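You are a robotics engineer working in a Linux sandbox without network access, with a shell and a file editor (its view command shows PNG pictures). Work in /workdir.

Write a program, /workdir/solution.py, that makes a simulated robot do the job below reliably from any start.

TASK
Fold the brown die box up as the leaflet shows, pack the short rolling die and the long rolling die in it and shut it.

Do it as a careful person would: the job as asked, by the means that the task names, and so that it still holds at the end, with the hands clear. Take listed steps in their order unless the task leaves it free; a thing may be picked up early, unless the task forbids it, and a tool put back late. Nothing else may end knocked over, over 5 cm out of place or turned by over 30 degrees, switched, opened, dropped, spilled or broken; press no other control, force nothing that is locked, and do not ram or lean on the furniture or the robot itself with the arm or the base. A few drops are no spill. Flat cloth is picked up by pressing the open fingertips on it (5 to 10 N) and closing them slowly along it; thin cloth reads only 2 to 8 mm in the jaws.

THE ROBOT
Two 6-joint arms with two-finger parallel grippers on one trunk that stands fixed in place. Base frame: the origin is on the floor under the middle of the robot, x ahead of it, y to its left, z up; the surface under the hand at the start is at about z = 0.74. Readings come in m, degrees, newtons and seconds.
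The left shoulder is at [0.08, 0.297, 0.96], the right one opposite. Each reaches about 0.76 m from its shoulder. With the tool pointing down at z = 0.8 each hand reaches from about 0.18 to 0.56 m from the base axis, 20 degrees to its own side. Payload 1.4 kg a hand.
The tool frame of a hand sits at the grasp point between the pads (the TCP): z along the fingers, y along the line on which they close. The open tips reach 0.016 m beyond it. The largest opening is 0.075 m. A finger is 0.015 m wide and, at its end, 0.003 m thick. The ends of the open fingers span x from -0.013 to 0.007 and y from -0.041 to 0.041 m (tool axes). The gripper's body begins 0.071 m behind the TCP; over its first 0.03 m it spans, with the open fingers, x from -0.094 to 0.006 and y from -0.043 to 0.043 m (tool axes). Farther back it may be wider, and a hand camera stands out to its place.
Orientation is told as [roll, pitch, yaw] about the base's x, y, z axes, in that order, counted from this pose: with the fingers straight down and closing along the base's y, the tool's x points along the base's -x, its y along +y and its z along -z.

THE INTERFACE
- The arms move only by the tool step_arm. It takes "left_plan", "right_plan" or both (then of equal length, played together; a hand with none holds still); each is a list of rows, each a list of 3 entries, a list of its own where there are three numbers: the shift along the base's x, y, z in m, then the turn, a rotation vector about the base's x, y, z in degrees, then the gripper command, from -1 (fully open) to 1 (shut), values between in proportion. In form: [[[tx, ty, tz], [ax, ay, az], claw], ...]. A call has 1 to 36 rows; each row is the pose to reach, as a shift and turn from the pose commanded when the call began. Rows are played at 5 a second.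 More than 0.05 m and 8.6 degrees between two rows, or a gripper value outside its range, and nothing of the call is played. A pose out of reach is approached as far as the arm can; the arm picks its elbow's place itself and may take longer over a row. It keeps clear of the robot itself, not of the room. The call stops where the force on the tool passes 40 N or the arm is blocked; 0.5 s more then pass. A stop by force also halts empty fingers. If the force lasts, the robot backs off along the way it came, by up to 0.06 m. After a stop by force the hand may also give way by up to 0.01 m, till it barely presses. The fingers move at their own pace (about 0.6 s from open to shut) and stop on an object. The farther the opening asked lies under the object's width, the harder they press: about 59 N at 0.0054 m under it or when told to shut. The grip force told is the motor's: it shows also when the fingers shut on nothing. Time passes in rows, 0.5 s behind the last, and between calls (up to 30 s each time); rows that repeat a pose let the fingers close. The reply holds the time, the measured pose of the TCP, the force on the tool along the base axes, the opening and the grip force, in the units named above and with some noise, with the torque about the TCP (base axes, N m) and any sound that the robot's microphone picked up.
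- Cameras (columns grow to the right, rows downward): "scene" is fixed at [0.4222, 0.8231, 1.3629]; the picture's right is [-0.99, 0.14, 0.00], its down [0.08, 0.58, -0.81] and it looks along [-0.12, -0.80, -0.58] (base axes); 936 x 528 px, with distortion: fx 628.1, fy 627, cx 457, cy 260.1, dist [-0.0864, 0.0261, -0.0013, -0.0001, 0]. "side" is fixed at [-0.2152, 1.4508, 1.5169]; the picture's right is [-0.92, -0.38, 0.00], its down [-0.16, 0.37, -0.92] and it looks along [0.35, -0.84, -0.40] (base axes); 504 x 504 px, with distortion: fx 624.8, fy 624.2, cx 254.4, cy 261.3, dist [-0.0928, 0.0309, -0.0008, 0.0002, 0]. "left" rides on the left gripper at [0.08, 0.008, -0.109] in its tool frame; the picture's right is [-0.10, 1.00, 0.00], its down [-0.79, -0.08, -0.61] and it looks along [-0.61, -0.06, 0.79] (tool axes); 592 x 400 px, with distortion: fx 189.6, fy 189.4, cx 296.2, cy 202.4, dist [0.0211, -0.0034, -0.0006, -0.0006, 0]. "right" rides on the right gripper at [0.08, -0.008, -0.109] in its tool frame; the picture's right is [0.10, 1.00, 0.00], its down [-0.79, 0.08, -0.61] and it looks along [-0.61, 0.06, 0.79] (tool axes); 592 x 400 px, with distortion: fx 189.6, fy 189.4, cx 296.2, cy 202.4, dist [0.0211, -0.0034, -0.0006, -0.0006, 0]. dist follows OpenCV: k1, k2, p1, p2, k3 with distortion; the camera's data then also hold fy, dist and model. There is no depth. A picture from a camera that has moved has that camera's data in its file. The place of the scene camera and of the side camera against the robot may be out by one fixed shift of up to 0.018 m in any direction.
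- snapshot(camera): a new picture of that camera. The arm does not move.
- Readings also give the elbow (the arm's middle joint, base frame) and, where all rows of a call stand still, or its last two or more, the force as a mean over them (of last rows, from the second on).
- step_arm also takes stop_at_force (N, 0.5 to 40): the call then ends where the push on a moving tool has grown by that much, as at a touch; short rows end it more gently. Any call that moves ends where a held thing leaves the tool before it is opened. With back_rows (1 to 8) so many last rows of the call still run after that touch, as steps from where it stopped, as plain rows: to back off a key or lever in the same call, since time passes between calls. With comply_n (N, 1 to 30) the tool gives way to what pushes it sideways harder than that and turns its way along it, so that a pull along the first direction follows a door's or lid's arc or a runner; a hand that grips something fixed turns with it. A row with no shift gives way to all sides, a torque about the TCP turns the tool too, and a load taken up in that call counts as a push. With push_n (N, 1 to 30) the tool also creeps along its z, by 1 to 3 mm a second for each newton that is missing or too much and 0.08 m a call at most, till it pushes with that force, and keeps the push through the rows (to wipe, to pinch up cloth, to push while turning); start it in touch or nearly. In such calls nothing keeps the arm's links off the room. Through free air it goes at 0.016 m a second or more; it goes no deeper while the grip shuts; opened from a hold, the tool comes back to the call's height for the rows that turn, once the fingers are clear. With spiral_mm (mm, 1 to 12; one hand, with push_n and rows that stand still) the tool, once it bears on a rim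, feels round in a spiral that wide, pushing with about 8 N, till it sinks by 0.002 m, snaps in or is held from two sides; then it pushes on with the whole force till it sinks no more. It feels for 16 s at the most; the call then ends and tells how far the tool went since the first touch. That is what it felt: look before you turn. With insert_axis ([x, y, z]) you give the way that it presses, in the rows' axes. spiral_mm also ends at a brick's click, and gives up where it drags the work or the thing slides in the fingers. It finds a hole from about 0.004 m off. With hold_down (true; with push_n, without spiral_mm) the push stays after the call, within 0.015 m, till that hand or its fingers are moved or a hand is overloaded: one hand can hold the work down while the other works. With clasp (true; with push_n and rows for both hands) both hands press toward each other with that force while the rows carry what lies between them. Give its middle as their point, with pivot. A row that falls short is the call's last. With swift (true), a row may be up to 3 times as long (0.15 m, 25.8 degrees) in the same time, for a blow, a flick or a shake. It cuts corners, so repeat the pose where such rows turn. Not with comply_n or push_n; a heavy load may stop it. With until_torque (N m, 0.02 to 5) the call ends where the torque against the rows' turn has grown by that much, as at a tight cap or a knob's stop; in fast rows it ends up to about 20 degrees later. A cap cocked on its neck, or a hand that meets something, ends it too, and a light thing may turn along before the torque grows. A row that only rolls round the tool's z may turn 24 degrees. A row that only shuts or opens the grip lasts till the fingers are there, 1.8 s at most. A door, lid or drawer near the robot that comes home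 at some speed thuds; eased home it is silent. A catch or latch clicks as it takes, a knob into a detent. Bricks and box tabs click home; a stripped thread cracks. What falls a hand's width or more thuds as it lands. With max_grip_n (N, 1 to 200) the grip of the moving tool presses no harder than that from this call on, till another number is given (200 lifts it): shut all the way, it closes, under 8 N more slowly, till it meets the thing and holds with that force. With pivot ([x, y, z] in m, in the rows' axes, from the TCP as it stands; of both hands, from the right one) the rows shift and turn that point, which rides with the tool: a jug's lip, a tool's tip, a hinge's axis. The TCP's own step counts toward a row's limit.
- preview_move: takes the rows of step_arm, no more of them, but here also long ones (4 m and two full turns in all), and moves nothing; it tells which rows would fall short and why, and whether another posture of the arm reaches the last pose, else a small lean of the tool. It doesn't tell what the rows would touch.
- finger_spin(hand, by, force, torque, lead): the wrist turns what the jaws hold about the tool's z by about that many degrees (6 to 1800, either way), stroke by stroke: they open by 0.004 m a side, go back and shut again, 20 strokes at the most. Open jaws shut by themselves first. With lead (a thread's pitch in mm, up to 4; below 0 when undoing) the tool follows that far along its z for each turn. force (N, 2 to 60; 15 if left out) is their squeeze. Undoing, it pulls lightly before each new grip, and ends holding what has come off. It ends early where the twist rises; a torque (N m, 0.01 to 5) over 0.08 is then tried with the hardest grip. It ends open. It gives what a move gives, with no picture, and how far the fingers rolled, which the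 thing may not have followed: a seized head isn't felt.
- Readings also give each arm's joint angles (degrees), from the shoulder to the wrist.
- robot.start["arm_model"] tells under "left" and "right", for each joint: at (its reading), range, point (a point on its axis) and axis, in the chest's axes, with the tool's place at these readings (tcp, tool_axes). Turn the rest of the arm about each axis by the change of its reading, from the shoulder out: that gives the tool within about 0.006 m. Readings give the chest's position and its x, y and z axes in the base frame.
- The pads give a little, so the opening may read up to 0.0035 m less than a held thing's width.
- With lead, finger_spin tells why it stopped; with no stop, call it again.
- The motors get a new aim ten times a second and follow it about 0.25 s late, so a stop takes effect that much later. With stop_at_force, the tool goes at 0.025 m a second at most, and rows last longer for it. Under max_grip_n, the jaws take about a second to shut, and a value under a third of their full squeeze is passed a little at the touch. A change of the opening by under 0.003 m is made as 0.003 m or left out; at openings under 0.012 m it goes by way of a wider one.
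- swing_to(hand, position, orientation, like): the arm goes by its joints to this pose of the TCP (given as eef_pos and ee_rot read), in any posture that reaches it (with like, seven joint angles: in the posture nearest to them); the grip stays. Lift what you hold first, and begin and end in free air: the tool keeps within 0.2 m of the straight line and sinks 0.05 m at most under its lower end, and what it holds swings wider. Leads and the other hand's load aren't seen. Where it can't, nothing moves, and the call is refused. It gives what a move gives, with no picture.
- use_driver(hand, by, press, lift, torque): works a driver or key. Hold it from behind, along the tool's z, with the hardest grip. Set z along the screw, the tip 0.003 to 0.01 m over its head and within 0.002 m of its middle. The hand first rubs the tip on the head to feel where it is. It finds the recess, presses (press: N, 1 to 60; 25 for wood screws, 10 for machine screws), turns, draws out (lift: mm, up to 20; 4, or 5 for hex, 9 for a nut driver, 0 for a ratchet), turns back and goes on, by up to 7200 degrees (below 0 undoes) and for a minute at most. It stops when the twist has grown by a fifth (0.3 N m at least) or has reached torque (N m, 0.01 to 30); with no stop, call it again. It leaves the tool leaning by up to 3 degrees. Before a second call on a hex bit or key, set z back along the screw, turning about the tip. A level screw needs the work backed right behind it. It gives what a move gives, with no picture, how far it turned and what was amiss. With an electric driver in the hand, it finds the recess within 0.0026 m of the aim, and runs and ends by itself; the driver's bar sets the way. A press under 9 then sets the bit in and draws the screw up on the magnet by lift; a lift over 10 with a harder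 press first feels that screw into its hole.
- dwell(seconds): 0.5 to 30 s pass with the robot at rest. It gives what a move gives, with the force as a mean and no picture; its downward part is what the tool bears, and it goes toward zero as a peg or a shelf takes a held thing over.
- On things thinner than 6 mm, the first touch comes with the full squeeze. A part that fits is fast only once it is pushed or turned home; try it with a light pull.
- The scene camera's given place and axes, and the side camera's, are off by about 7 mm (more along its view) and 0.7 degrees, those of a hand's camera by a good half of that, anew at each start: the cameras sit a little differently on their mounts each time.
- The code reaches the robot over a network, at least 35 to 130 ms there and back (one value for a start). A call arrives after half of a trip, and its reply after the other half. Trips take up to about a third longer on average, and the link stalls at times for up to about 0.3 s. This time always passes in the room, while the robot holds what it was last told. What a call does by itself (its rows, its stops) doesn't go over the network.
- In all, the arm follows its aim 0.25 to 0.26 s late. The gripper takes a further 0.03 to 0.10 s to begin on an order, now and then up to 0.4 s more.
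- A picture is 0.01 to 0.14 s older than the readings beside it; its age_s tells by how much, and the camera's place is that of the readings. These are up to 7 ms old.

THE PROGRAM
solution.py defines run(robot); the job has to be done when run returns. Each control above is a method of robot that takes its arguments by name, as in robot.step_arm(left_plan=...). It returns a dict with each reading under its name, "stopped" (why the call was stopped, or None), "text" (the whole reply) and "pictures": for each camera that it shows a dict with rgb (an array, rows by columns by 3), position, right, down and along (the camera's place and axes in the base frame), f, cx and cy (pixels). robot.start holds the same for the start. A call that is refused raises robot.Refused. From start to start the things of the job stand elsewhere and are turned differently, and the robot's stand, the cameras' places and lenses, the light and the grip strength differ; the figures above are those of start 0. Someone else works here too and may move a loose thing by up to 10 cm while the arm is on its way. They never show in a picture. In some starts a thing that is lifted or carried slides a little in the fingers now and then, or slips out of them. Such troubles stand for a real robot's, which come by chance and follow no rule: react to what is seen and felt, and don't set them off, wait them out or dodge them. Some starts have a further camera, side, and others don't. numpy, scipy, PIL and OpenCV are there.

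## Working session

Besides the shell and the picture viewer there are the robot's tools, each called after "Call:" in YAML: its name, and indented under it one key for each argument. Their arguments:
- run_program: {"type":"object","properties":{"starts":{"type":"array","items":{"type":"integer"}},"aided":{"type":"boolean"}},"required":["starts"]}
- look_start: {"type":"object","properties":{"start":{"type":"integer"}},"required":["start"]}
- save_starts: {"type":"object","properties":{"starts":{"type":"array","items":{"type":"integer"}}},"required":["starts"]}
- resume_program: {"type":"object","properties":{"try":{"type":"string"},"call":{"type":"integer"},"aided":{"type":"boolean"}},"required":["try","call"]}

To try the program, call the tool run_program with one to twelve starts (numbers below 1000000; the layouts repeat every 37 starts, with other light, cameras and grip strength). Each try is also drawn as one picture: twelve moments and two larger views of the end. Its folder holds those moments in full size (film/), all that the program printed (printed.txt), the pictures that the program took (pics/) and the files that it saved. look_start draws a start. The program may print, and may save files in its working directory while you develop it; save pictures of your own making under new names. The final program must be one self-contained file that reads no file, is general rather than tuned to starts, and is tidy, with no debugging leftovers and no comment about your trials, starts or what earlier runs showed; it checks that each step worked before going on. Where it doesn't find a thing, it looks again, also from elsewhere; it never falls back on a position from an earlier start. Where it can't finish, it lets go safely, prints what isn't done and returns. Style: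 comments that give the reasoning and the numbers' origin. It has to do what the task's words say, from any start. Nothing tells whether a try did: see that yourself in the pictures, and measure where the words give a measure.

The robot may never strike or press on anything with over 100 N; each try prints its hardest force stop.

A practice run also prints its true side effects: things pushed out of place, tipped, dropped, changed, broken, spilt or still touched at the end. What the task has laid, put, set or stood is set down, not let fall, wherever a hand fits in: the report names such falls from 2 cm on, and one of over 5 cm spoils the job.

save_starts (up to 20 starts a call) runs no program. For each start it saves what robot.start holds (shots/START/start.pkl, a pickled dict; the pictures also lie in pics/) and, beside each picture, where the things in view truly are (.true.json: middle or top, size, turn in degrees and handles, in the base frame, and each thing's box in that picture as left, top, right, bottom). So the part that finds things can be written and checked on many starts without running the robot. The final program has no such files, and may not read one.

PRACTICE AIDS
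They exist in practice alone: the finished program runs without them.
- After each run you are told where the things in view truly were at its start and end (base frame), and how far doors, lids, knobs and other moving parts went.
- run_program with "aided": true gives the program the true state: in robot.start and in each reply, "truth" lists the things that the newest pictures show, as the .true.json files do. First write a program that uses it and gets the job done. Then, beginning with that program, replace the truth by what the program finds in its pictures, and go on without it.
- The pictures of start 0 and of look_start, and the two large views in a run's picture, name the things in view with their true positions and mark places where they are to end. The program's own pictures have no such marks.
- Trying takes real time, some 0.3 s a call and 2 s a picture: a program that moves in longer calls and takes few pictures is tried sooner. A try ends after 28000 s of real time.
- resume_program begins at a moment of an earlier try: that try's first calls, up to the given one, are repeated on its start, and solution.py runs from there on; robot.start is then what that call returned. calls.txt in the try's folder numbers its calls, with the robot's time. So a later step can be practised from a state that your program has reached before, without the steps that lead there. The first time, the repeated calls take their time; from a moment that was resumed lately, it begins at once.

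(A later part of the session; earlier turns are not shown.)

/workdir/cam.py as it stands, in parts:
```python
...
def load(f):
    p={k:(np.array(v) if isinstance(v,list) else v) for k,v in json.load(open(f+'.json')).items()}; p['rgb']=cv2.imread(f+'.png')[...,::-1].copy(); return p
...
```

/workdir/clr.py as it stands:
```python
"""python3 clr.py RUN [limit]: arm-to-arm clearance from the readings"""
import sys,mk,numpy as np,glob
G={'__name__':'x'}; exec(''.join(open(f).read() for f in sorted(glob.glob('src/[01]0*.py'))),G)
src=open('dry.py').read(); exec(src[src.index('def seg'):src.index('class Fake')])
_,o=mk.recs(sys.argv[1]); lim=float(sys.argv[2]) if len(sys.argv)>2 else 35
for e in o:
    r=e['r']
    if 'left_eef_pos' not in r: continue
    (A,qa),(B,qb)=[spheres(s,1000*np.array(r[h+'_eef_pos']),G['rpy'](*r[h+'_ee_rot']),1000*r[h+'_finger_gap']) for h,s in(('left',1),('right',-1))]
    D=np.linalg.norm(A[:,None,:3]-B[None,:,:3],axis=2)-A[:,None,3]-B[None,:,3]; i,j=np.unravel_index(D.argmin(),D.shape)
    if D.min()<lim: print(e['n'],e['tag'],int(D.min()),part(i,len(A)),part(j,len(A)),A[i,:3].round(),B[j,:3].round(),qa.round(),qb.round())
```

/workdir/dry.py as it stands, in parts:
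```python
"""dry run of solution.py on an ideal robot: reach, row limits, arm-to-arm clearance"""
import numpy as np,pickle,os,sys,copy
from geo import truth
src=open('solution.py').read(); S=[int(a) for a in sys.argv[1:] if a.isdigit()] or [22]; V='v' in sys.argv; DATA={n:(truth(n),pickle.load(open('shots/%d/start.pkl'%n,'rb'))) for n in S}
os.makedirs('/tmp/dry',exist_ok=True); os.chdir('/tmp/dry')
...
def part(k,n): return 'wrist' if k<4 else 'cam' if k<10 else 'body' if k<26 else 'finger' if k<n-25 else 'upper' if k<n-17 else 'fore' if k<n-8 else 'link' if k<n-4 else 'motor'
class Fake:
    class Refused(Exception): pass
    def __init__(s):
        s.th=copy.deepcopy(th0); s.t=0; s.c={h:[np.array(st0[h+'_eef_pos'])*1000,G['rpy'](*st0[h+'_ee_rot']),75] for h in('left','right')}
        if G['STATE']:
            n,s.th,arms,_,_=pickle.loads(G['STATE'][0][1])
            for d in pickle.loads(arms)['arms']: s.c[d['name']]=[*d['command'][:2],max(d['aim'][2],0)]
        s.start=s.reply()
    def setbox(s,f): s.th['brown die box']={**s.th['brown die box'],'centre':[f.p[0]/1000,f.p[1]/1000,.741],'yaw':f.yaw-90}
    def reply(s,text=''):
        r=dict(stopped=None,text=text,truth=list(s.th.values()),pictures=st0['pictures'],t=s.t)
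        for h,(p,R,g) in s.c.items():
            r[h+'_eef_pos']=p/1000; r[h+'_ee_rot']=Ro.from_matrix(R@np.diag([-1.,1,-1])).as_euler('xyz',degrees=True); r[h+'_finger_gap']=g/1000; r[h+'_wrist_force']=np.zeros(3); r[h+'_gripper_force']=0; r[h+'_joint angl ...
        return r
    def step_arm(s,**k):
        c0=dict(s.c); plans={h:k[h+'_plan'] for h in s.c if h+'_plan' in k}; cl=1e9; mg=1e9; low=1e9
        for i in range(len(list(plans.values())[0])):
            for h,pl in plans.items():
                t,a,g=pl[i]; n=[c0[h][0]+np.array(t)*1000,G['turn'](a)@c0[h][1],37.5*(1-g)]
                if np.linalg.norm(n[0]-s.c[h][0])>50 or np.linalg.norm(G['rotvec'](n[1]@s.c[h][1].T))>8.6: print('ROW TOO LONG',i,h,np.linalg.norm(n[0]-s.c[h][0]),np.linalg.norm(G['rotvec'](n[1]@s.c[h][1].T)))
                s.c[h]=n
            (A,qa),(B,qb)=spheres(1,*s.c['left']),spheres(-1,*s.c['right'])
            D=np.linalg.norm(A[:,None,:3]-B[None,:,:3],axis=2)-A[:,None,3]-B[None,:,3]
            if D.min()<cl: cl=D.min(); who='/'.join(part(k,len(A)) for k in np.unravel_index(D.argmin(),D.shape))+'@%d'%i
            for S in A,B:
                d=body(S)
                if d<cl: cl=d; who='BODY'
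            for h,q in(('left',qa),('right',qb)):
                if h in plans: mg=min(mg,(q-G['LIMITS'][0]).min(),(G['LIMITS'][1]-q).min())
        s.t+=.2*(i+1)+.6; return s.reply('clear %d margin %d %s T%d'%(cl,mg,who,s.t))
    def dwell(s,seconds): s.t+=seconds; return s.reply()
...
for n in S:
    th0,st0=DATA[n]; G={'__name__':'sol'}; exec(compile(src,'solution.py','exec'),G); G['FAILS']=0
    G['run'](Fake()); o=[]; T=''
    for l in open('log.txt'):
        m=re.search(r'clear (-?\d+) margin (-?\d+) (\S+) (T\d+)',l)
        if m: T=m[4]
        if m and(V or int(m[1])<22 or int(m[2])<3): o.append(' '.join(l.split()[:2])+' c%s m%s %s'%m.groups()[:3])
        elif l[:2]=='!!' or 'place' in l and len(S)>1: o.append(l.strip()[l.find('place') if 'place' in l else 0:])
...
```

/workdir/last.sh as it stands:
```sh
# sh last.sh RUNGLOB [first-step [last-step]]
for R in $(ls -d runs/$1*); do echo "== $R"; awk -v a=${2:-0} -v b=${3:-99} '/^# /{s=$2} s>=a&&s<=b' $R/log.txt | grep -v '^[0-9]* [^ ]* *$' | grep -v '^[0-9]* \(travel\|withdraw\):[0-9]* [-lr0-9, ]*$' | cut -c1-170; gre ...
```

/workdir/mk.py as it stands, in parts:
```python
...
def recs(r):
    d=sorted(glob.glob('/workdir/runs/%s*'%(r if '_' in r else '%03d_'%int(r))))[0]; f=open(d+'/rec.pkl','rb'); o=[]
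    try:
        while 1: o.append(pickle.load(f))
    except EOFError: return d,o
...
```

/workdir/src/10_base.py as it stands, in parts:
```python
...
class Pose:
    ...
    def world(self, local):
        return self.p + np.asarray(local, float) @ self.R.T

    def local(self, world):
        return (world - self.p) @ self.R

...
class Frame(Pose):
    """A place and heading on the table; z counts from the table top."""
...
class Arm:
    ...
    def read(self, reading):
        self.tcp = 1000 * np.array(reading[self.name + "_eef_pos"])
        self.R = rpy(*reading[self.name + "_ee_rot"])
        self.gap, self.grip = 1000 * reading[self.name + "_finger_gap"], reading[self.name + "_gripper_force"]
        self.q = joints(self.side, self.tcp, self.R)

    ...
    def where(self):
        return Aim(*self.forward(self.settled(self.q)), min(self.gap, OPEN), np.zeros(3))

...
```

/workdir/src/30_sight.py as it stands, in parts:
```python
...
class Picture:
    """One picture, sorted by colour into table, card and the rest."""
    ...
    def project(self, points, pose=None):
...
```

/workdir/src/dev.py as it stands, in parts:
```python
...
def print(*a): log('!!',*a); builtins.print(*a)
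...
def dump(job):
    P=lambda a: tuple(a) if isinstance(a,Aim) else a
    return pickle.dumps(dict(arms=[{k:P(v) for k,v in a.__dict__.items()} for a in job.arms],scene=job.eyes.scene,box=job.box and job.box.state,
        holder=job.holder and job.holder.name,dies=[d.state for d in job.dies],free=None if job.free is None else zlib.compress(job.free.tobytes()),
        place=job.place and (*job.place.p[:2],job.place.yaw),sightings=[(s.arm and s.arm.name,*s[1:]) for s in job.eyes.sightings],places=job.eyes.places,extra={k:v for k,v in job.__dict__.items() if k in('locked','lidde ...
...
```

```bash
cd /workdir && cat geo.py | head -30; cat > t2.py <<'E'
import glob,mk,numpy as np,re
seen={}
for d in sorted(glob.glob('runs/0[2-5]*_start*')):
    s=int(d.split('start')[1])%37
    try: _,o=mk.recs(d[5:])
    except Exception as e: continue
    L=[e['th']['leaflet'] for e in o if isinstance(e,dict) and 'th' in e and 'leaflet' in e['th']]
    names={n for e in o[-1:] if isinstance(e,dict) and 'th' in e for n in e['th'] if 'die' not in n}
    if L: seen[s]=(np.round(np.array(L[0]['centre'])*1000).tolist(),round(L[0]['yaw']),np.round((np.array(L[-1]['centre'])-L[0]['centre'])*1000,1).tolist(),names)
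for s in sorted(seen): print(s,seen[s])
E
python3 t2.py; cat src/30_sight.py
```

```text
import json,glob,numpy as np,pickle,cv2
from collections import defaultdict
def truth(s):
    th={}
    for f in glob.glob(f'shots/{s}/pics/*.true.json'):
        for t in json.load(open(f))['things']: th[t['name']]=t
    return th
def frame(th):
    b=th['brown die box']; c=np.array(b['centre'][:2])
    if 'brown die box back wall' in th and 'brown die box inner wall' in th:
        k='brown die box lid' if 'brown die box lid' in th else 'brown die box back wall'
        d=np.array(th[k]['centre'][:2])-np.array(th['brown die box inner wall']['centre'][:2]); a=np.arctan2(d[1],d[0])
    else: a=np.radians(b['yaw']+90)
    return c,a
if __name__=='__main__':
    acc=defaultdict(list)
    for s in range(37):
        th=truth(s)
        if len(th)<16: continue
        c,a=frame(th); R=np.array([[np.cos(a),np.sin(a)],[-np.sin(a),np.cos(a)]])
        for n,t in th.items():
            if 'box' not in n: continue
            for k in('centre','pivot','top','handles'):
                if k in t:
                    p=np.array(t[k]).ravel(); acc[n[14:],k].append(R@(p[:2]-c))
    for k in sorted(acc): print(k,np.round(np.mean(acc[k],0)*1000,1),np.round(np.std(acc[k],0)*1000,1),len(acc[k]))
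    # rectified average
    ims=[]
    for s in [0,2,5,9,10,15,16,17,12,18,19]:
        th=truth(s); c,a=frame(th)
0 ([727.0, -312.0, 873.0], -107, [0.0, 0.0, 0.0], {'leaflet'})
6 ([863.0, -299.0, 873.0], -109, [0.0, 0.0, 0.0], {'leaflet', 'job card'})
8 ([639.0, -366.0, 873.0], -100, [0.0, 0.0, 0.0], {'leaflet', 'job card'})
9 ([738.0, -275.0, 873.0], -104, [0.0, 0.0, 0.0], {'leaflet'})
11 ([817.0, -328.0, 873.0], -100, [0.0, 0.0, 0.0], {'leaflet'})
13 ([718.0, -297.0, 873.0], -103, [0.0, 0.0, 0.0], {'leaflet'})
14 ([607.0, -422.0, 873.0], -115, [0.0, 0.0, 0.0], {'leaflet', 'job card'})
17 ([632.0, -266.0, 873.0], -95, [7.0, 1.0, 0.0], {'leaflet', 'job card'})
21 ([566.0, -369.0, 873.0], -104, [-30.0, -192.0, 0.0], {'leaflet', 'job card'})
22 ([731.0, -464.0, 873.0], -106, [0.0, 0.0, 0.0], {'leaflet', 'job card'})
24 ([700.0, -256.0, 873.0], -104, [0.0, 0.0, 0.0], {'leaflet'})
25 ([695.0, -296.0, 873.0], -93, [0.0, 0.0, 0.0], {'leaflet', 'job card'})
26 ([734.0, -385.0, 873.0], -112, [0.0, 0.0, 0.0], {'leaflet'})
28 ([838.0, -275.0, 873.0], -104, [0.0, 0.0, 0.0], {'leaflet', 'job card'})
29 ([708.0, -246.0, 873.0], -94, [0.0, 0.0, 0.0], {'leaflet'})
35 ([704.0, -433.0, 873.0], -105, [0.0, 0.0, 0.0], {'leaflet'})
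# --------------------------------------------------------------------- sight

class Picture:
    """One picture, sorted by colour into table, card and the rest."""

    def __init__(self, data):
        self.p = 1000 * np.array(data["position"])
        self.C = np.array([data["right"], data["down"], data["along"]]).T
        self.K = np.array([[data["f"], 0, data["cx"]], [0, data.get("fy", data["f"]), data["cy"]], [0, 0, 1]])
        self.dist = np.array(data.get("dist", np.zeros(5)), float)
        self.arm = self.q = self.plan = None
        rgb = data["rgb"].astype(np.float32)
        self.light = cv2.GaussianBlur(rgb[..., 1], (0, 0), 0.5)
        # Zero on card and on its dark cut edges alike, and linear, so that blur does not shift an edge.
        self.green = cv2.GaussianBlur(rgb[..., 1] - 0.87 * rgb[..., 0], (0, 0), 0.7)
        r, g, b = np.moveaxis(cv2.GaussianBlur(rgb, (0, 0), 0.9) + 1, 2, 0)
        hue, warmth = (g - r) / (g + r), (g - b) / (g + b)
        # The table's hue is about 0.2, that of grey things 0 and that of card -0.07; card lacks blue.
        self.table = ((hue > 0.1) & (warmth > -0.02) & (g > 30)).astype(np.float32)
        self.card = ((hue < -0.02) & (hue > -0.2) & (warmth > 0.06) & (warmth < 0.3) & (g > 40)).astype(np.float32)

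    def place(self, pose):
        (self.p, self.C), self.plan = pose, None

    def project(self, points, pose=None):
        p, C = pose or (self.p, self.C)
        d = (points - p) @ C
        x, y = np.moveaxis(np.clip(d[..., :2] / np.maximum(d[..., 2:], 1e-3), -2.2, 2.2), -1, 0)
        k1, k2, p1, p2, _ = self.dist
        r2 = x * x + y * y
        k = 1 + r2 * (k1 + r2 * k2)
        return np.stack([x * k + 2 * p1 * x * y + p2 * (r2 + 2 * x * x),
                         y * k + 2 * p2 * x * y + p1 * (r2 + 2 * y * y)], -1) * self.K.diagonal()[:2] + self.K[:2, 2]

    @staticmethod
    def sample(layer, pixels):
        return map_coordinates(layer, [pixels[..., 1], pixels[..., 0]], order=1, cval=0.0)

    def shadow(self, points):
        """Where the sight lines through these points meet the table."""
        drop = np.maximum(self.p[2] - points[..., 2:], 10)
        return self.p[:2] + (points[..., :2] - self.p[:2]) * (self.p[2] - TABLE) / drop

    def outline(self, thing, spacing=4.0):
        """Points where the thing should stand out against the table, as weights of its corners, and
        for each a direction along its edge that has the table on the right."""
        solids = thing.solids()
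        corners = np.vstack(solids)
        flat = self.shadow(corners)
        starts = np.cumsum([0] + [len(s) for s in solids])
        rings = [a + cv2.convexHull(flat[a:b].astype(np.float32), returnPoints=False).ravel()
                 for a, b in zip(starts, starts[1:])]
        first, second = np.concatenate(rings), np.concatenate([np.roll(ring, -1) for ring in rings])
        along = flat[second] - flat[first]
        out = along[:, ::-1] * [1, -1] / (np.linalg.norm(along, axis=1)[:, None] + 1e-9)
        counts = (np.linalg.norm(corners[second] - corners[first], axis=1) / spacing - 0.7).astype(int)
        edge = np.repeat(np.arange(len(first)), counts)
        t = np.concatenate([(np.arange(n) + 0.9) / (n + 0.8) for n in counts])
        weights = np.eye(len(corners))[first[edge]] * (1 - t)[:, None] + np.eye(len(corners))[second[edge]] * t[:, None]
        points, keep = weights @ corners, True
        for beyond in 0.3, 3, 6:
            probe = self.shadow(points) + beyond * out[edge]
            depth = probe @ out.T - (flat[first] * out).sum(1)
            keep &= np.maximum.reduceat(depth, np.cumsum([0] + [len(r) for r in rings[:-1]]), axis=1).min(1) > 0
        keep &= (points[:, 2] < self.p[2] - 30) & ((points - self.p) @ self.C[:, 2] > 40)
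        return weights[keep], (corners[second] - corners[first])[edge][keep]

    def edges(self, thing, reach):
        """Look up to `reach` pixels across the outline for the step into green.
        Gives corner weights, edge normals and the edge's pixels."""
        weights, along = self.outline(thing)
        points = weights @ np.vstack(thing.solids())
        pixels = self.project(points)
        tangent = self.project(points + 0.01 * along) - pixels
        normal = tangent[:, ::-1] * [-1, 1] / (np.linalg.norm(tangent, axis=1)[:, None] + 1e-9)
        offsets = np.arange(-reach - 1, reach + 1.1, 0.5)
        profile = self.sample(self.green, pixels[:, None] + offsets[:, None] * normal[:, None])
        slope = profile[:, 2:] - profile[:, :-2]
        i, k = np.arange(len(points)), slope[:, 1:-1].argmax(1) + 1
        a, b, c = slope[i, k - 1], slope[i, k], slope[i, k + 1]
        found = pixels + normal * (offsets[k + 1] + 0.25 * np.clip((a - c) / (a - 2 * b + c - 1e-9), -1, 1))[:, None]
        inside = ((pixels > 6) & (pixels < np.array(self.green.shape[::-1]) - 6)).all(1)
        good = (inside & (b >= np.maximum(a, c)) & (b > 0.15 * self.sample(self.green, found + 3 * normal))
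                & (self.sample(self.table, found + 2.5 * normal) > 0.7) & (self.sample(self.table, found + 4 * normal) > 0.7))
        good &= np.max([self.sample(self.card, found - d * normal) for d in (2, 3.5, 5, 7)], axis=0) > 0.7
        return weights[good], normal[good], found[good]

    def spread_out(self, layer, height=0.0, unseen=0.0):
        """A layer of the picture as it falls on the grid at this height over the table."""
        grid = GRID + vec(0, 0, height)
        pixels = self.project(grid).astype(np.float32)
        pixels[(grid - self.p) @ self.C[:, 2] < 20] = -9
        return cv2.remap(layer, pixels, None, cv2.INTER_LINEAR, borderValue=unseen)

    def from_above(self):
        """On the grid: 1 where card is seen, -1 where the table is, else 0."""
        if self.plan is None:
            self.plan = self.spread_out(self.card - self.table)
        return self.plan

    def stencil(self, thing):
        """The grid cells that the thing hides from this camera."""
        return cells(self.shadow(solid) for solid in thing.solids())

    def score(self, thing):
        return float(self.from_above()[self.stencil(thing) > 0].sum())

    def dies(self):
        """Oblongs of a die's size that are neither table nor card. A die's flanks mirror what it lies on,
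        so it is its top that shows."""
        steel = self.spread_out(1 - self.card - self.table, Die.HEIGHT, 1) > 0.5
        steel = cv2.morphologyEx(steel.astype(np.uint8), cv2.MORPH_OPEN, disc(5))
        count, blobs, sizes, _ = cv2.connectedComponentsWithStats(steel)
        found = []
        for i in range(1, count):
            area = sizes[i, cv2.CC_STAT_AREA] * CELL ** 2
            if 1100 < area < 4200:
                points = GRID[blobs == i][:, :2]
                variances, axes = np.linalg.eigh(np.cov(points.T))
                width, length = np.sqrt(12 * variances)
                if 22 < width < 45 and 52 < length < 105 and area > 0.93 * width * length:
                    found.append(Die(*points.mean(0), heading(axes[:, 1]), length))
        return found

    def tip_error(self):
        """Where the camera truly sits against the open fingertips, less where it is told to; None if unclear."""
        p, C = self.arm.mount
        tips, seen = vec((5, -39, 16), (5, 39, 16)), []    # the corners that the camera sees as their points
        across, down = np.arange(-14, 14, 0.25), np.arange(-14, 20, 0.25)
        for x, y in self.project(tips, (p, C)):
            patch = self.sample(self.light, np.stack(np.meshgrid(x + across, y + down), -1))
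            finger, ground = np.percentile(patch[-24:], 15), np.percentile(patch[:48], 30)
            _, blobs = cv2.connectedComponents((patch < (finger + ground) / 2).astype(np.uint8))
            if ground < 1.5 * finger or not blobs[-1].any():
                return None
            mask = blobs == np.bincount(blobs[-1][blobs[-1] > 0]).argmax()
            top = np.argmax(mask.sum(1) >= 4)
            if not 0 < top < len(down) - 8:
                return None
            seen.append((x + across[mask[top + 8]].mean(), y + down[top]))
        best = least_squares(lambda e: (self.project(tips, (p + e, C)) - seen).ravel(), np.zeros(3))
        return best.x if abs(best.fun).max() < 1.5 else None


CELL = 2.5
GRID = np.stack(np.broadcast_arrays(np.arange(-50, 1000, CELL), np.arange(-650, 750, CELL)[:, None], TABLE), -1)


def cells(outlines):
    """The grid cells inside any of these convex outlines."""
    mask = np.zeros(GRID.shape[:2], np.uint8)
    for outline in outlines:
        corners = np.clip((outline[:, :2] - GRID[0, 0, :2]) / CELL, -999, 999)
        cv2.fillConvexPoly(mask, cv2.convexHull((16 * corners).astype(np.int32)), 1, shift=4)
    return mask


def disc(radius):
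    return cv2.getStructuringElement(cv2.MORPH_ELLIPSE, (2 * int(radius / CELL) + 1,) * 2)


def distance_from(mask):
    """A function that tells how far a point is from the nearest cell of the mask."""
    distances = CELL * cv2.distanceTransform((mask == 0).astype(np.uint8), cv2.DIST_L2, 5)
    return lambda p: float(Picture.sample(distances, (p[None, :2] - GRID[0, 0, :2]) / CELL)[0])


def search(pictures, box, yaws, reach):
    """The place within `reach` mm, and the turn, at which the box covers the most card and the least table."""
    best, n = (-np.inf, box), int(reach / CELL)
    maps = [np.pad(picture.from_above(), n) for picture in pictures]
    for yaw in yaws:
        trial, scores = box.but({"yaw": yaw}), np.zeros((2 * n + 1,) * 2, np.float32)
        for picture, plan in zip(pictures, maps):
            mask = picture.stencil(trial).astype(np.float32)
            x, y, w, h = cv2.boundingRect(mask.astype(np.uint8))
            if w:
                scores += cv2.matchTemplate(plan[y:y + h + 2 * n, x:x + w + 2 * n], mask[y:y + h, x:x + w], cv2.TM_CCORR)
        _, score, _, (i, j) = cv2.minMaxLoc(scores)
        if score > best[0]:
            best = score, trial.but({"x": box.state["x"] + CELL * (i - n), "y": box.state["y"] + CELL * (j - n)})
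    return best[1]


Fit = namedtuple("Fit", "thing points strays weight")
NOISE = 0.8     # pixels for each edge point: four times their scatter, since neighbours err together


def fit(pictures, thing, spread, slack, reaches=(10, 6, 4, 2, 2)):
    """Lay the thing's outline on the pictures' edges.

    spread: the entries of its state that may change, and by about how much. slack: how far each camera
    may be off (mm, degrees); the pictures' poses are corrected. The result holds the thing, the numbers
    of edge points that fit and that do not, and the information matrix."""
    names, n = list(spread), len(spread)
    prior = np.r_[list(spread.values()), np.tile(np.repeat(slack, 3), len(pictures))]
    starts = [(picture.p, picture.C) for picture in pictures]

    def unpack(x):
        return (thing.but({name: thing.state[name] + e for name, e in zip(names, x)}),
                [displaced(start, e) for start, e in zip(starts, x[n:].reshape(-1, 6))])

    def misses(x):
        trial, poses = unpack(x)
        corners = np.vstack(trial.solids())
        return np.concatenate([((picture.project(weights @ corners, pose) - found) * normal).sum(1)
                               for picture, pose, (weights, normal, found) in zip(pictures, poses, edges)])

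    x = np.zeros(len(prior))
    for reach in reaches:
        edges = [picture.edges(unpack(x)[0], reach) for picture in pictures]
        miss = misses(x)
        J = np.stack([(misses(x + 1e-3 * e) - miss) * 1e3 for e in np.eye(len(x))], 1)
        step, weight = 0, np.ones(len(miss))
        for _ in range(6):
            H = J.T * weight @ J / NOISE ** 2 + np.diag(prior ** -2.0)
            step = -np.linalg.solve(H, J.T * weight @ miss / NOISE ** 2 + x / prior ** 2)
            weight = 1 / (1 + (4 * (miss + J @ step) / reach) ** 2)
        x = x + step
        for picture, pose in zip(pictures, unpack(x)[1]):
            picture.place(pose)
    close = abs(misses(x)) < 0.9
    return Fit(unpack(x)[0], close.sum(), (~close).sum(), H)


FOCUS = 150.0   # a camera's error is told for the point this far ahead of it: about where the fingertips are


def displaced(pose, error):
    p, C = pose
    turned = turn(error[3:]) @ C
    return p + error[:3] + FOCUS * (C - turned)[:, 2], turned


def displacement(pose, other):
    return np.r_[other[0] - pose[0] + FOCUS * (other[1] - pose[1])[:, 2], rotvec(other[1] @ pose[1].T)]
```

```bash
cd /workdir && cat > t2.py <<'E'
import glob,mk,numpy as np
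for d in sorted(glob.glob('runs/0*_start21')):
    _,o=mk.recs(d[5:]); p=None
    for e in o:
        if 'leaflet' in e['th']:
            c=np.round(np.array(e['th']['leaflet']['centre'])*1000)
            if p is None or abs(c-p).max()>1: print(d,e['n'],e['tag'],c,e['th']['leaflet']['yaw'])
            p=c
E
python3 t2.py; cat > leaf.py <<'E'
import glob,pickle,numpy as np,cv2,json
G={'__name__':'x'}; exec(''.join(open(f).read() for f in sorted(glob.glob('src/[0-3]0*.py'))),G); globals().update({k:v for k,v in G.items() if k[:2]!='__'})
def model(x,y,yaw):
    f=Frame(x,y,yaw)   # local y: away from the robot for yaw -100
    return [f.world([(u,v,z) for u in(-210,210) for v,z in((-96,0),(0,265))]),f.world([(u,v,0) for u in(-190,190) for v in(-96,96)])]
out={}
for s in range(37):
    st=pickle.load(open('shots/%d/start.pkl'%s,'rb')); P=[]
    for c,d in st['pictures'].items():
        p=Picture(d); rgb=cv2.GaussianBlur(d['rgb'].astype(np.float32),(0,0),2)
        m=(cv2.morphologyEx(p.table,cv2.MORPH_OPEN,np.ones((3,3)))>0)
        white=(rgb.min(2)>0.55*np.percentile(rgb.min(2),99))&~m
        w=np.where(m,-3.,np.where(white,1.,0.)).astype(np.float32); P.append((p,cv2.resize(w,None,fx=.25,fy=.25,interpolation=cv2.INTER_AREA)))
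    def score(q):
        t=0
        for p,w in P:
            k=np.zeros(w.shape,np.uint8)
            for o in model(*q):
                if ((o-p.p)@p.C[:,2]).min()>60:
                    pts=np.vstack([o[i]+np.linspace(0,1,5)[:,None]*(o[j]-o[i]) for i,j in((0,1),(1,3),(3,2),(2,0))])
                    cv2.fillPoly(k,[(p.project(pts)*4).astype(np.int32)],1,shift=4)
            t+=w[k>0].sum()
        return t
    best=max(((x,y,-103) for x in range(500,950,30) for y in range(-560,561,40)),key=score)
    for st_ in(20,20,10,10,5,5):
        best=max(((best[0]+a*st_,best[1]+b*st_,best[2]+c*st_/3) for a in(-1,0,1) for b in(-1,0,1) for c in(-1,0,1)),key=score)
    out[s]=[round(v) for v in best]; print(s,out[s],model(*best)[0][0][:2].round(),end=' | ')
json.dump(out,open('leaf.json','w'))
E
time python3 leaf.py
```

```text
runs/051_start21 1 travel:2 [ 566. -369.  873.] -104.0
runs/051_start21 36 travel:2 [ 536. -561.  873.] -81.0
0 [760, -405, -126] [ 807. -179.] | 1 [755, -315, -98] [689. -94.] | 2 [770, -530, -105] [ 730. -303.] | 3 [635, -350, -110] [ 615. -120.] | 4 [685, -385, -108] [ 659. -156.] | 5 [685, -440, -101] [ 632. -215.] | 6 [890, -310, -116] [897. -79.] | 7 [805, -360, -105] [ 765. -133.] | 8 [670, -395, -101] [ 617. -170.] | 9 [760, -305, -110] [740. -75.] | 10 [915, -460, -95] [ 836. -243.] | 11 [870, -340, -96] [ 798. -121.] | 12 [835, -475, -103] [ 789. -249.] | 13 [720, -305, -116] [727. -74.] | 14 [610, -510, -116] [ 617. -279.] | 15 [735, -330, -103] [ 689. -104.] | 16 [755, -410, -105] [ 715. -183.] | 17 [655, -265, -96] [583. -46.] | 18 [795, -360, -90] [ 698. -151.] | 19 [865, -275, -108] [839. -46.] | 20 [825, -480, -101] [ 772. -255.] | 21 [580, -400, -113] [ 574. -169.] | 22 [800, -565, -123] [ 834. -337.] | 23 [830, -580, -103] [ 784. -354.]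 | 24 [730, -260, -106] [697. -31.] | 25 [710, -285, -95] [631. -68.] | 26 [770, -400, -113] [ 764. -169.] | 27 [745, -630, -120] [ 766. -400.] | 28 [880, -265, -103] [834. -39.] | 29 [750, -260, -93] [665. -45.] | 30 [820, -320, -106] [787. -91.] | 31 [820, -380, -125] [ 860. -153.] | 32 [715, -435, -105] [ 675. -208.] | 33 [785, -230, -95] [706. -13.] | 34 [775, -355, -106] [ 742. -126.] | 35 [720, -460, -105] [ 680. -233.] | 36 [865, -465, -125] [ 905. -238.] | 
real	0m21.593s
user	0m21.425s
sys	0m0.244s
```

```bash
cd /workdir && sh last.sh 051_start21 0 3 | cut -c1-190 | head -60; cat > t2.py <<'E'
import mk,numpy as np
_,o=mk.recs('051_start21')
for e in o[:40]:
    r=e['r']
    if 'right_eef_pos' in r or 'leaflet' in e['fresh']: print(e['n'],e['tag'],'leaflet' in e['fresh'],np.round(np.array(e['th']['leaflet']['centre'])*1000)[:2],(1000*np.array(r['right_eef_pos'])-[0,0,740]).round() if 'right_eef_pos' in r else '')
E
python3 t2.py
```

```text
== runs/051_start21
# 0 find the blank and the dies t=0
1 travel:2 @=288,-21,0,40,0 short=281,254,0,-88,0 long=536,-45,0,-1,0
   survey 170/0 136/15 163/3 168/31 173/0 176/0 250/5 x+5 y+3 3 3
   dies short +6,+0 -2 L63 long  -1,+0 +0 L78 place [395.0, 40.0] 0
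# 1 move the short die aside t=37
   die short +2,+3 -1 L63
23 clamp:3 l-4,1,-2 g27.7 short=278,254,0,-90,0
24 pick:25 g27.7 short=282,251,32,-90,1
25 travel:2 l-3,-2,-6 g27.7 short=338,431,21,0,1
26 lay:3 g27.7 short=337,432,1,0,1
27 lay:4 g28.1 
# 2 move the long die aside t=64
   die long  +4,-2 +0 L78
34 clamp:3 g27.7 
35 pick:25 r-10,-7,-18 g27.7 long=527,-51,14,-1,3
36 travel:2 r-11,2,-6 g27.7 long=334,-374,22,0,2
37 lay:3 r-7,4,-3 g27.7 long=338,-373,1,0,2
38 lay:4 r-7,4,-3 g28.1 
39 lay:5 r2,4,1 long=338,-372,0,0,0
40 lay:6 r2,4,1 
# 3 lay the blank straight t=88
   look 516/15  l[0,-5,3] r[2,6,3]
45 travel:2 l-3,0,8  left hand out of reach, approached as far as the arm can: row 18 (row 18: the arm would meet the other arm; short by 0.009 m and 0
!! Could not lay the blank straight: left hand out of reach, approached as far as the arm can.
46 free:8 l-12,9,-36  left hand out of reach, approached as far as the arm can: row 4 (row 4: the arm would meet the other arm; short by 0.006 m and 0.0
!! While backing off: left hand out of reach, approached as far as the arm can
47 rise:1 l0,0,-31  left hand out of reach, approached as far as the arm can: row 1 (row 1: the arm would meet the other arm; short by 0.024 m and 1.0
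!! While backing off: left hand out of reach, approached as far as the arm can
51 rise:1 r-1,0,-4 
# 3 lay the blank straight t=106
   look 518/12  l[-1,-6,3] r[2,7,2]
57 travel:2 l-3,0,8  left hand out of reach, approached as far as the arm can: row 18 (row 18: the arm would meet the other arm; short by 0.009 m and 0
!! Could not lay the blank straight: left hand out of reach, approached as far as the arm can.
58 free:8 l-12,9,-32  left hand out of reach, approached as far as the arm can: row 5 (row 5: the arm would meet the other arm; short by 0.013 m and 0.0
!! While backing off: left hand out of reach, approached as far as the arm can
59 rise:1 l0,0,-28  left hand out of reach, approached as far as the arm can: row 1 (row 1: the arm would meet the other arm; short by 0.023 m and 1.0
!! While backing off: left hand out of reach, approached as far as the arm can
62 free:8 r-3,0,-4 
63 rise:1 r-2,1,-4 
# 3 lay the blank straight t=121
   look 516/14  l[-1,-6,3] r[2,7,2]
69 travel:2 l-3,0,7  left hand out of reach, approached as far as the arm can: row 18 (row 18: the arm would meet the other arm; short by 0.009 m and 0
!! Could not lay the blank straight: left hand out of reach, approached as far as the arm can.
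70 free:8 l-12,9,-32  left hand out of reach, approached as far as the arm can: row 4 (row 4: the arm would meet the other arm; short by 0.004 m and 0.0
!! While backing off: left hand out of reach, approached as far as the arm can
71 rise:1 l0,0,-29  left hand out of reach, approached as far as the arm can: row 1 (row 1: the arm would meet the other arm; short by 0.023 m and 1.0
!! While backing off: left hand out of reach, approached as far as the arm can
# 3 lay the blank straight t=136
   look 519/13  l[-1,-6,3] r[2,7,2]
81 travel:2 l-2,0,6 r-4,0,-3  left hand out of reach, approached as far as the arm can: row 18 (row 18: the arm would meet the other arm; short by 0.007 m and 0
!! STOP left hand out of reach, approached as far as the arm can
1 travel:2 True [ 566. -369.] [ 277. -366.  216.]
2 find_blank:3 True [ 566. -369.] 
3 find_blank:3 True [ 566. -369.] 
4 find_blank:3 True [ 566. -369.] 
5 travel:2 False [ 566. -369.] [ 276. -366.  216.]
7 travel:2 False [ 566. -369.] [ 276. -366.  216.]
9 travel:2 False [ 566. -369.] [ 276. -366.  216.]
11 travel:2 True [ 566. -369.] [ 276. -366.  216.]
12 travel:2 False [ 566. -369.] [295. -43. 160.]
14 travel:2 False [ 566. -369.] [319.  -8. 131.]
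16 travel:2 False [ 566. -369.] [337. -17. 144.]
18 travel:2 True [ 566. -369.] [ 275. -370.  216.]
19 survey:17 True [ 566. -369.] 
20 travel:2 True [ 566. -369.] [ 275. -370.  215.]
21 looks:1 True [ 566. -369.] 
22 travel:2 True [ 566. -369.] [ 275. -370.  215.]
23 clamp:3 True [ 566. -369.] [ 275. -370.  215.]
24 pick:25 True [ 566. -369.] [ 275. -370.  215.]
25 travel:2 True [ 566. -369.] [ 275. -370.  215.]
26 lay:3 True [ 566. -369.] [ 275. -370.  215.]
27 lay:4 True [ 566. -369.] [ 275. -370.  215.]
28 lay:5 True [ 566. -369.] [ 274. -370.  215.]
29 lay:6 True [ 566. -369.] [ 274. -370.  215.]
30 travel:2 True [ 566. -369.] [ 274. -370.  215.]
31 travel:2 True [ 566. -369.] [521. -28.  86.]
32 looks:1 True [ 566. -369.] 
33 travel:2 True [ 566. -369.] [528. -36.  65.]
34 clamp:3 True [ 566. -369.] [528. -35.  25.]
35 pick:25 False [ 566. -369.] [521. -40.  41.]
36 travel:2 True [ 536. -561.] [ 324. -380.   44.]
37 lay:3 True [ 536. -561.] [ 328. -377.   22.]
38 lay:4 True [ 536. -561.] [ 328. -378.   22.]
39 lay:5 True [ 536. -561.] [ 337. -377.   99.]
40 lay:6 True [ 536. -561.] [ 337. -377.   99.]
```

View /workdir/runs/051_start21/film.png

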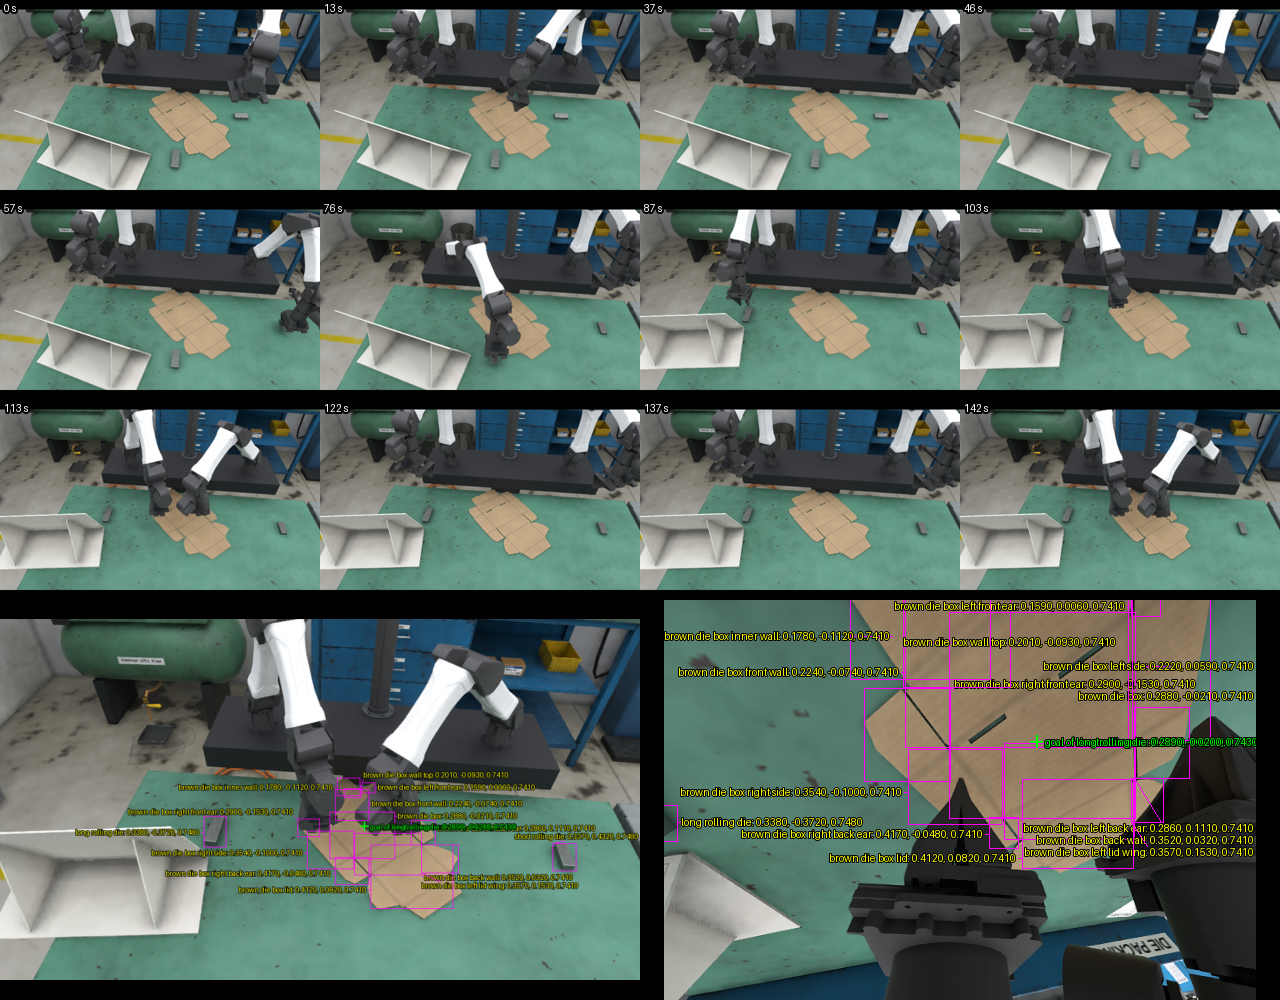

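```bash
cd /workdir
cat > leaf2.py <<'E'
import json,glob,mk,numpy as np
L={int(k):[v[0]-25,v[1]+25,v[2]] for k,v in json.load(open('leaf.json')).items()}
for d in sorted(glob.glob('runs/0[2-5]*_start*')):
    s=int(d.split('start')[1])%37
    try: _,o=mk.recs(d[5:])
    except Exception: continue
    T=[e['th']['leaflet'] for e in o if isinstance(e,dict) and 'th' in e and 'leaflet' in e['th']]
    if T: L[s]=[T[0]['centre'][0]*1000,T[0]['centre'][1]*1000,T[0]['yaw']]
json.dump(L,open('leaflets.json','w'))
E
python3 leaf2.py
python3 - <<'E'
s=open('/workdir/dry.py').read()
s=s.replace("class Fake:","""import json
LEAF=json.load(open('/workdir/leaflets.json'))
def leaflet(S):
    f=G['Frame'](*LEAF[str(n%37)]); u,v,z=f.local(S[:,:3]).T; t=np.clip(((v+96)*.34+z*.94),0,282)
    return (np.sqrt(np.maximum(abs(u)-210,0)**2+(v+96-.34*t)**2+(z-.94*t)**2)-S[:,3]).min()
class Fake:""",1)
s=s.replace("cl=1e9; mg=1e9; low=1e9","cl=1e9; mg=1e9; low=1e9; lf=1e9")
s=s.replace("            for h,q in(('left',qa)","            lf=min(lf,leaflet(A),leaflet(B))\n            for h,q in(('left',qa)")
s=s.replace("return s.reply('clear %d margin %d %s T%d'%(cl,mg,who,s.t))","return s.reply('clear %d margin %d %s T%d L%d'%(cl,mg,who,s.t,lf))")
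s=s.replace(r"(\S+) (T\d+)',l)",r"(\S+) (T\d+) L(-?\d+)',l)")
s=s.replace("if m and(V or int(m[1])<22 or int(m[2])<3): o.append(' '.join(l.split()[:2])+' c%s m%s %s'%m.groups()[:3])","""if m and(V or int(m[1])<CL or int(m[2])<3 or int(m[5])<20): o.append(step+' '+l.split()[1]+(' c%s %s'%(m[1],m[3]) if V or int(m[1])<CL else '')+(' m'+m[2] if V or int(m[2])<3 else '')+(' L'+m[5] if V or int(m[5])<20 else ''))
        elif l[0]=='#': step=l.split()[1]""")
s=s.replace("G['FAILS']=0","G['FAILS']=0\n    if 'a' in sys.argv: G['STIFFNESS']=G['STIFFNESS']*1e4")
s=s.replace("V='v' in sys.argv;","V='v' in sys.argv; CL=30 if 'a' in sys.argv else 22;")
s=s.replace('arm-to-arm clearance"""','arm-to-arm (c) and leaflet (L) clearance; a: aims instead of commands"""')
open('/workdir/dry.py','w').write(s)
E
python3 dry.py a 17 21 3 25 8 14 29 4
```

```text
17 T805 ce [380.0, 40.0] 0 | 2 clamp:3 c27 BODY | 6 travel:2 L-22 | 6 fold_ear:15 L-31 | 6 fold_ear:15 c28 BODY | 7 fold_up:34 c26 finger/finger@13 | 7 fold_up:43 c29 finger/finger@13 | 8 raise_front:23 c-11 motor/motor@19 | 8 raise_front:26 c15 motor/motor@0 | 8 raise_front:45 c9 motor/motor@19 | 8 raise_front:48 c13 motor/motor@2 | 8 raise_front:51 c14 motor/motor@0 | 8 raise_front:56 c20 motor/motor@0 | 8 raise_front:59 c14 motor/motor@13 | 8 raise_front:56 c20 motor/motor@0 | 8 raise_front:59 c14 motor/motor@13 | 8 raise_front:56 c20 motor/motor@0 | 8 raise_front:59 c14 motor/motor@13 | 8 raise_front:60 c6 motor/motor@0 | 9 fold_ear:15 c25 finger/body@35 | 9 fold_ear:15 c23 finger/body@0 | 9 fold_ear:17 c26 finger/body@0 | 9 fold_ear:15 c20 finger/body@35 | 9 fold_ear:15 c18 finger/body@0 | 9 fold_ear:17 c29 finger/body@0
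21 T817 ce [380.0, 40.0] 0 | 2 travel:2 L9 | 2 travel:2 c18 BODY L-16 | 2 lay:3 c19 BODY | 2 lay:4 c19 BODY | 2 lay:5 c19 BODY | 3 straighten:20 c16 BODY | 6 travel:2 L-31 | 6 fold_ear:15 L-31 | 6 fold_ear:17 L8 | 6 fold_ear:15 c28 BODY | 7 fold_up:34 c26 finger/finger@13 | 7 fold_up:41 L9 | 7 fold_up:42 L5 | 7 fold_up:43 c29 finger/finger@13 | 8 raise_front:23 c-11 motor/motor@19 | 8 raise_front:26 c15 motor/motor@0 | 8 raise_front:45 c9 motor/motor@19 | 8 raise_front:48 c13 motor/motor@2 | 8 raise_front:51 c14 motor/motor@0 | 8 raise_front:56 c20 motor/motor@0 | 8 raise_front:59 c14 motor/motor@13 | 8 raise_front:56 c20 motor/motor@0 | 8 raise_front:59 c14 motor/motor@13 | 8 raise_front:56 c20 motor/motor@0 | 8 raise_front:59 c14 motor/motor@13 | 8 raise_front:60 c6 motor/motor@0 | 9 fold_ear:15 c25 finger/body@35 | 9 fold_ear:15 c23 finger/body@0 | 9 fold_ear:17 c26 finger/body@0 | 9 fold_ear:15 c20 finger/body@35 | 9 fold_ear:15 c18 finger/body@0 | 9 fold_ear:17 c29 finger/body@0
3 T787 ce [395.0, 40.0] 0 | 6 travel:2 L0 | 6 fold_ear:15 L-9 | 6 fold_ear:15 c28 BODY | 7 fold_up:34 c26 finger/finger@13 | 7 fold_up:43 c29 finger/finger@13 | 8 raise_front:23 c-11 motor/motor@19 | 8 raise_front:26 c15 motor/motor@0 | 8 raise_front:45 c9 motor/motor@19 | 8 raise_front:48 c13 motor/motor@2 | 8 raise_front:51 c14 motor/motor@0 | 8 raise_front:56 c20 motor/motor@0 | 8 raise_front:59 c14 motor/motor@13 | 8 raise_front:56 c20 motor/motor@0 | 8 raise_front:59 c14 motor/motor@13 | 8 raise_front:56 c20 motor/motor@0 | 8 raise_front:59 c14 motor/motor@13 | 8 raise_front:60 c6 motor/motor@0 | 9 fold_ear:15 c25 finger/body@35 | 9 fold_ear:15 c23 finger/body@0 | 9 fold_ear:17 c26 finger/body@0 | 9 fold_ear:15 c20 finger/body@35 | 9 fold_ear:15 c18 finger/body@0 | 9 fold_ear:17 c29 finger/body@0
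25 T800 ce [395.0, 40.0] 180 | 6 fold_ear:15 c28 BODY | 7 fold_up:34 c26 finger/finger@13 | 7 fold_up:43 c29 finger/finger@13 | 8 raise_front:23 c-11 motor/motor@19 | 8 raise_front:26 c15 motor/motor@0 | 8 raise_front:45 c9 motor/motor@19 | 8 raise_front:48 c13 motor/motor@2 | 8 raise_front:51 c14 motor/motor@0 | 8 raise_front:56 c20 motor/motor@0 | 8 raise_front:59 c14 motor/motor@13 | 8 raise_front:56 c20 motor/motor@0 | 8 raise_front:59 c14 motor/motor@13 | 8 raise_front:56 c20 motor/motor@0 | 8 raise_front:59 c14 motor/motor@13 | 8 raise_front:60 c6 motor/motor@0 | 9 fold_ear:15 c25 finger/body@35 | 9 fold_ear:15 c23 finger/body@0 | 9 fold_ear:17 c26 finger/body@0 | 9 fold_ear:15 c20 finger/body@35 | 9 fold_ear:15 c18 finger/body@0 | 9 fold_ear:17 c29 finger/body@0
8 T812 ce [395.0, 40.0] 0 | 1 travel:2 c17 BODY | 1 travel:2 c14 BODY | 1 clamp:3 c14 BODY | 3 straighten:20 c14 BODY | 6 travel:2 L8 | 6 fold_ear:15 L-1 | 6 fold_ear:15 c28 BODY | 7 fold_up:34 c26 finger/finger@13 | 7 fold_up:43 c29 finger/finger@13 | 8 raise_front:23 c-11 motor/motor@19 | 8 raise_front:26 c15 motor/motor@0 | 8 raise_front:45 c9 motor/motor@19 | 8 raise_front:48 c13 motor/motor@2 | 8 raise_front:51 c14 motor/motor@0 | 8 raise_front:56 c20 motor/motor@0 | 8 raise_front:59 c14 motor/motor@13 | 8 raise_front:56 c20 motor/motor@0 | 8 raise_front:59 c14 motor/motor@13 | 8 raise_front:56 c20 motor/motor@0 | 8 raise_front:59 c14 motor/motor@13 | 8 raise_front:60 c6 motor/motor@0 | 9 fold_ear:15 c25 finger/body@35 | 9 fold_ear:15 c23 finger/body@0 | 9 fold_ear:17 c26 finger/body@0 | 9 fold_ear:15 c20 finger/body@35 | 9 fold_ear:15 c18 finger/body@0 | 9 fold_ear:17 c29 finger/body@0
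14 T787 ce [395.0, 40.0] 0 | 1 clamp:3 c20 BODY | 3 straighten:20 c16 BODY | 6 fold_ear:15 c28 BODY | 7 fold_up:34 c26 finger/finger@13 | 7 fold_up:43 c29 finger/finger@13 | 8 raise_front:23 c-11 motor/motor@19 | 8 raise_front:26 c15 motor/motor@0 | 8 raise_front:45 c9 motor/motor@19 | 8 raise_front:48 c13 motor/motor@2 | 8 raise_front:51 c14 motor/motor@0 | 8 raise_front:56 c20 motor/motor@0 | 8 raise_front:59 c14 motor/motor@13 | 8 raise_front:56 c20 motor/motor@0 | 8 raise_front:59 c14 motor/motor@13 | 8 raise_front:56 c20 motor/motor@0 | 8 raise_front:59 c14 motor/motor@13 | 8 raise_front:60 c6 motor/motor@0 | 9 fold_ear:15 c25 finger/body@35 | 9 fold_ear:15 c23 finger/body@0 | 9 fold_ear:17 c26 finger/body@0 | 9 fold_ear:15 c20 finger/body@35 | 9 fold_ear:15 c18 finger/body@0 | 9 fold_ear:17 c29 finger/body@0 | 16 clamp:3 c19 BODY | 16 travel:2 m1
29 T805 ce [395.0, 40.0] 0 | 6 fold_ear:15 c28 BODY | 7 fold_up:34 c26 finger/finger@13 | 7 fold_up:43 c29 finger/finger@13 | 8 raise_front:23 c-11 motor/motor@19 | 8 raise_front:26 c15 motor/motor@0 | 8 raise_front:45 c9 motor/motor@19 | 8 raise_front:48 c13 motor/motor@2 | 8 raise_front:51 c14 motor/motor@0 | 8 raise_front:56 c20 motor/motor@0 | 8 raise_front:59 c14 motor/motor@13 | 8 raise_front:56 c20 motor/motor@0 | 8 raise_front:59 c14 motor/motor@13 | 8 raise_front:56 c20 motor/motor@0 | 8 raise_front:59 c14 motor/motor@13 | 8 raise_front:60 c6 motor/motor@0 | 9 fold_ear:15 c25 finger/body@35 | 9 fold_ear:15 c23 finger/body@0 | 9 fold_ear:17 c26 finger/body@0 | 9 fold_ear:15 c20 finger/body@35 | 9 fold_ear:15 c18 finger/body@0 | 9 fold_ear:17 c29 finger/body@0
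4 T808 ce [395.0, 40.0] 0 | 2 travel:2 c18 BODY | 2 travel:2 c16 BODY | 2 clamp:3 c15 BODY | 6 fold_ear:15 c28 BODY | 7 fold_up:34 c26 finger/finger@13 | 7 fold_up:43 c29 finger/finger@13 | 8 raise_front:23 c-11 motor/motor@19 | 8 raise_front:26 c15 motor/motor@0 | 8 raise_front:45 c9 motor/motor@19 | 8 raise_front:48 c13 motor/motor@2 | 8 raise_front:51 c14 motor/motor@0 | 8 raise_front:56 c20 motor/motor@0 | 8 raise_front:59 c14 motor/motor@13 | 8 raise_front:56 c20 motor/motor@0 | 8 raise_front:59 c14 motor/motor@13 | 8 raise_front:56 c20 motor/motor@0 | 8 raise_front:59 c14 motor/motor@13 | 8 raise_front:60 c6 motor/motor@0 | 9 fold_ear:15 c25 finger/body@35 | 9 fold_ear:15 c23 finger/body@0 | 9 fold_ear:17 c26 finger/body@0 | 9 fold_ear:15 c20 finger/body@35 | 9 fold_ear:15 c18 finger/body@0 | 9 fold_ear:17 c29 finger/body@0
```

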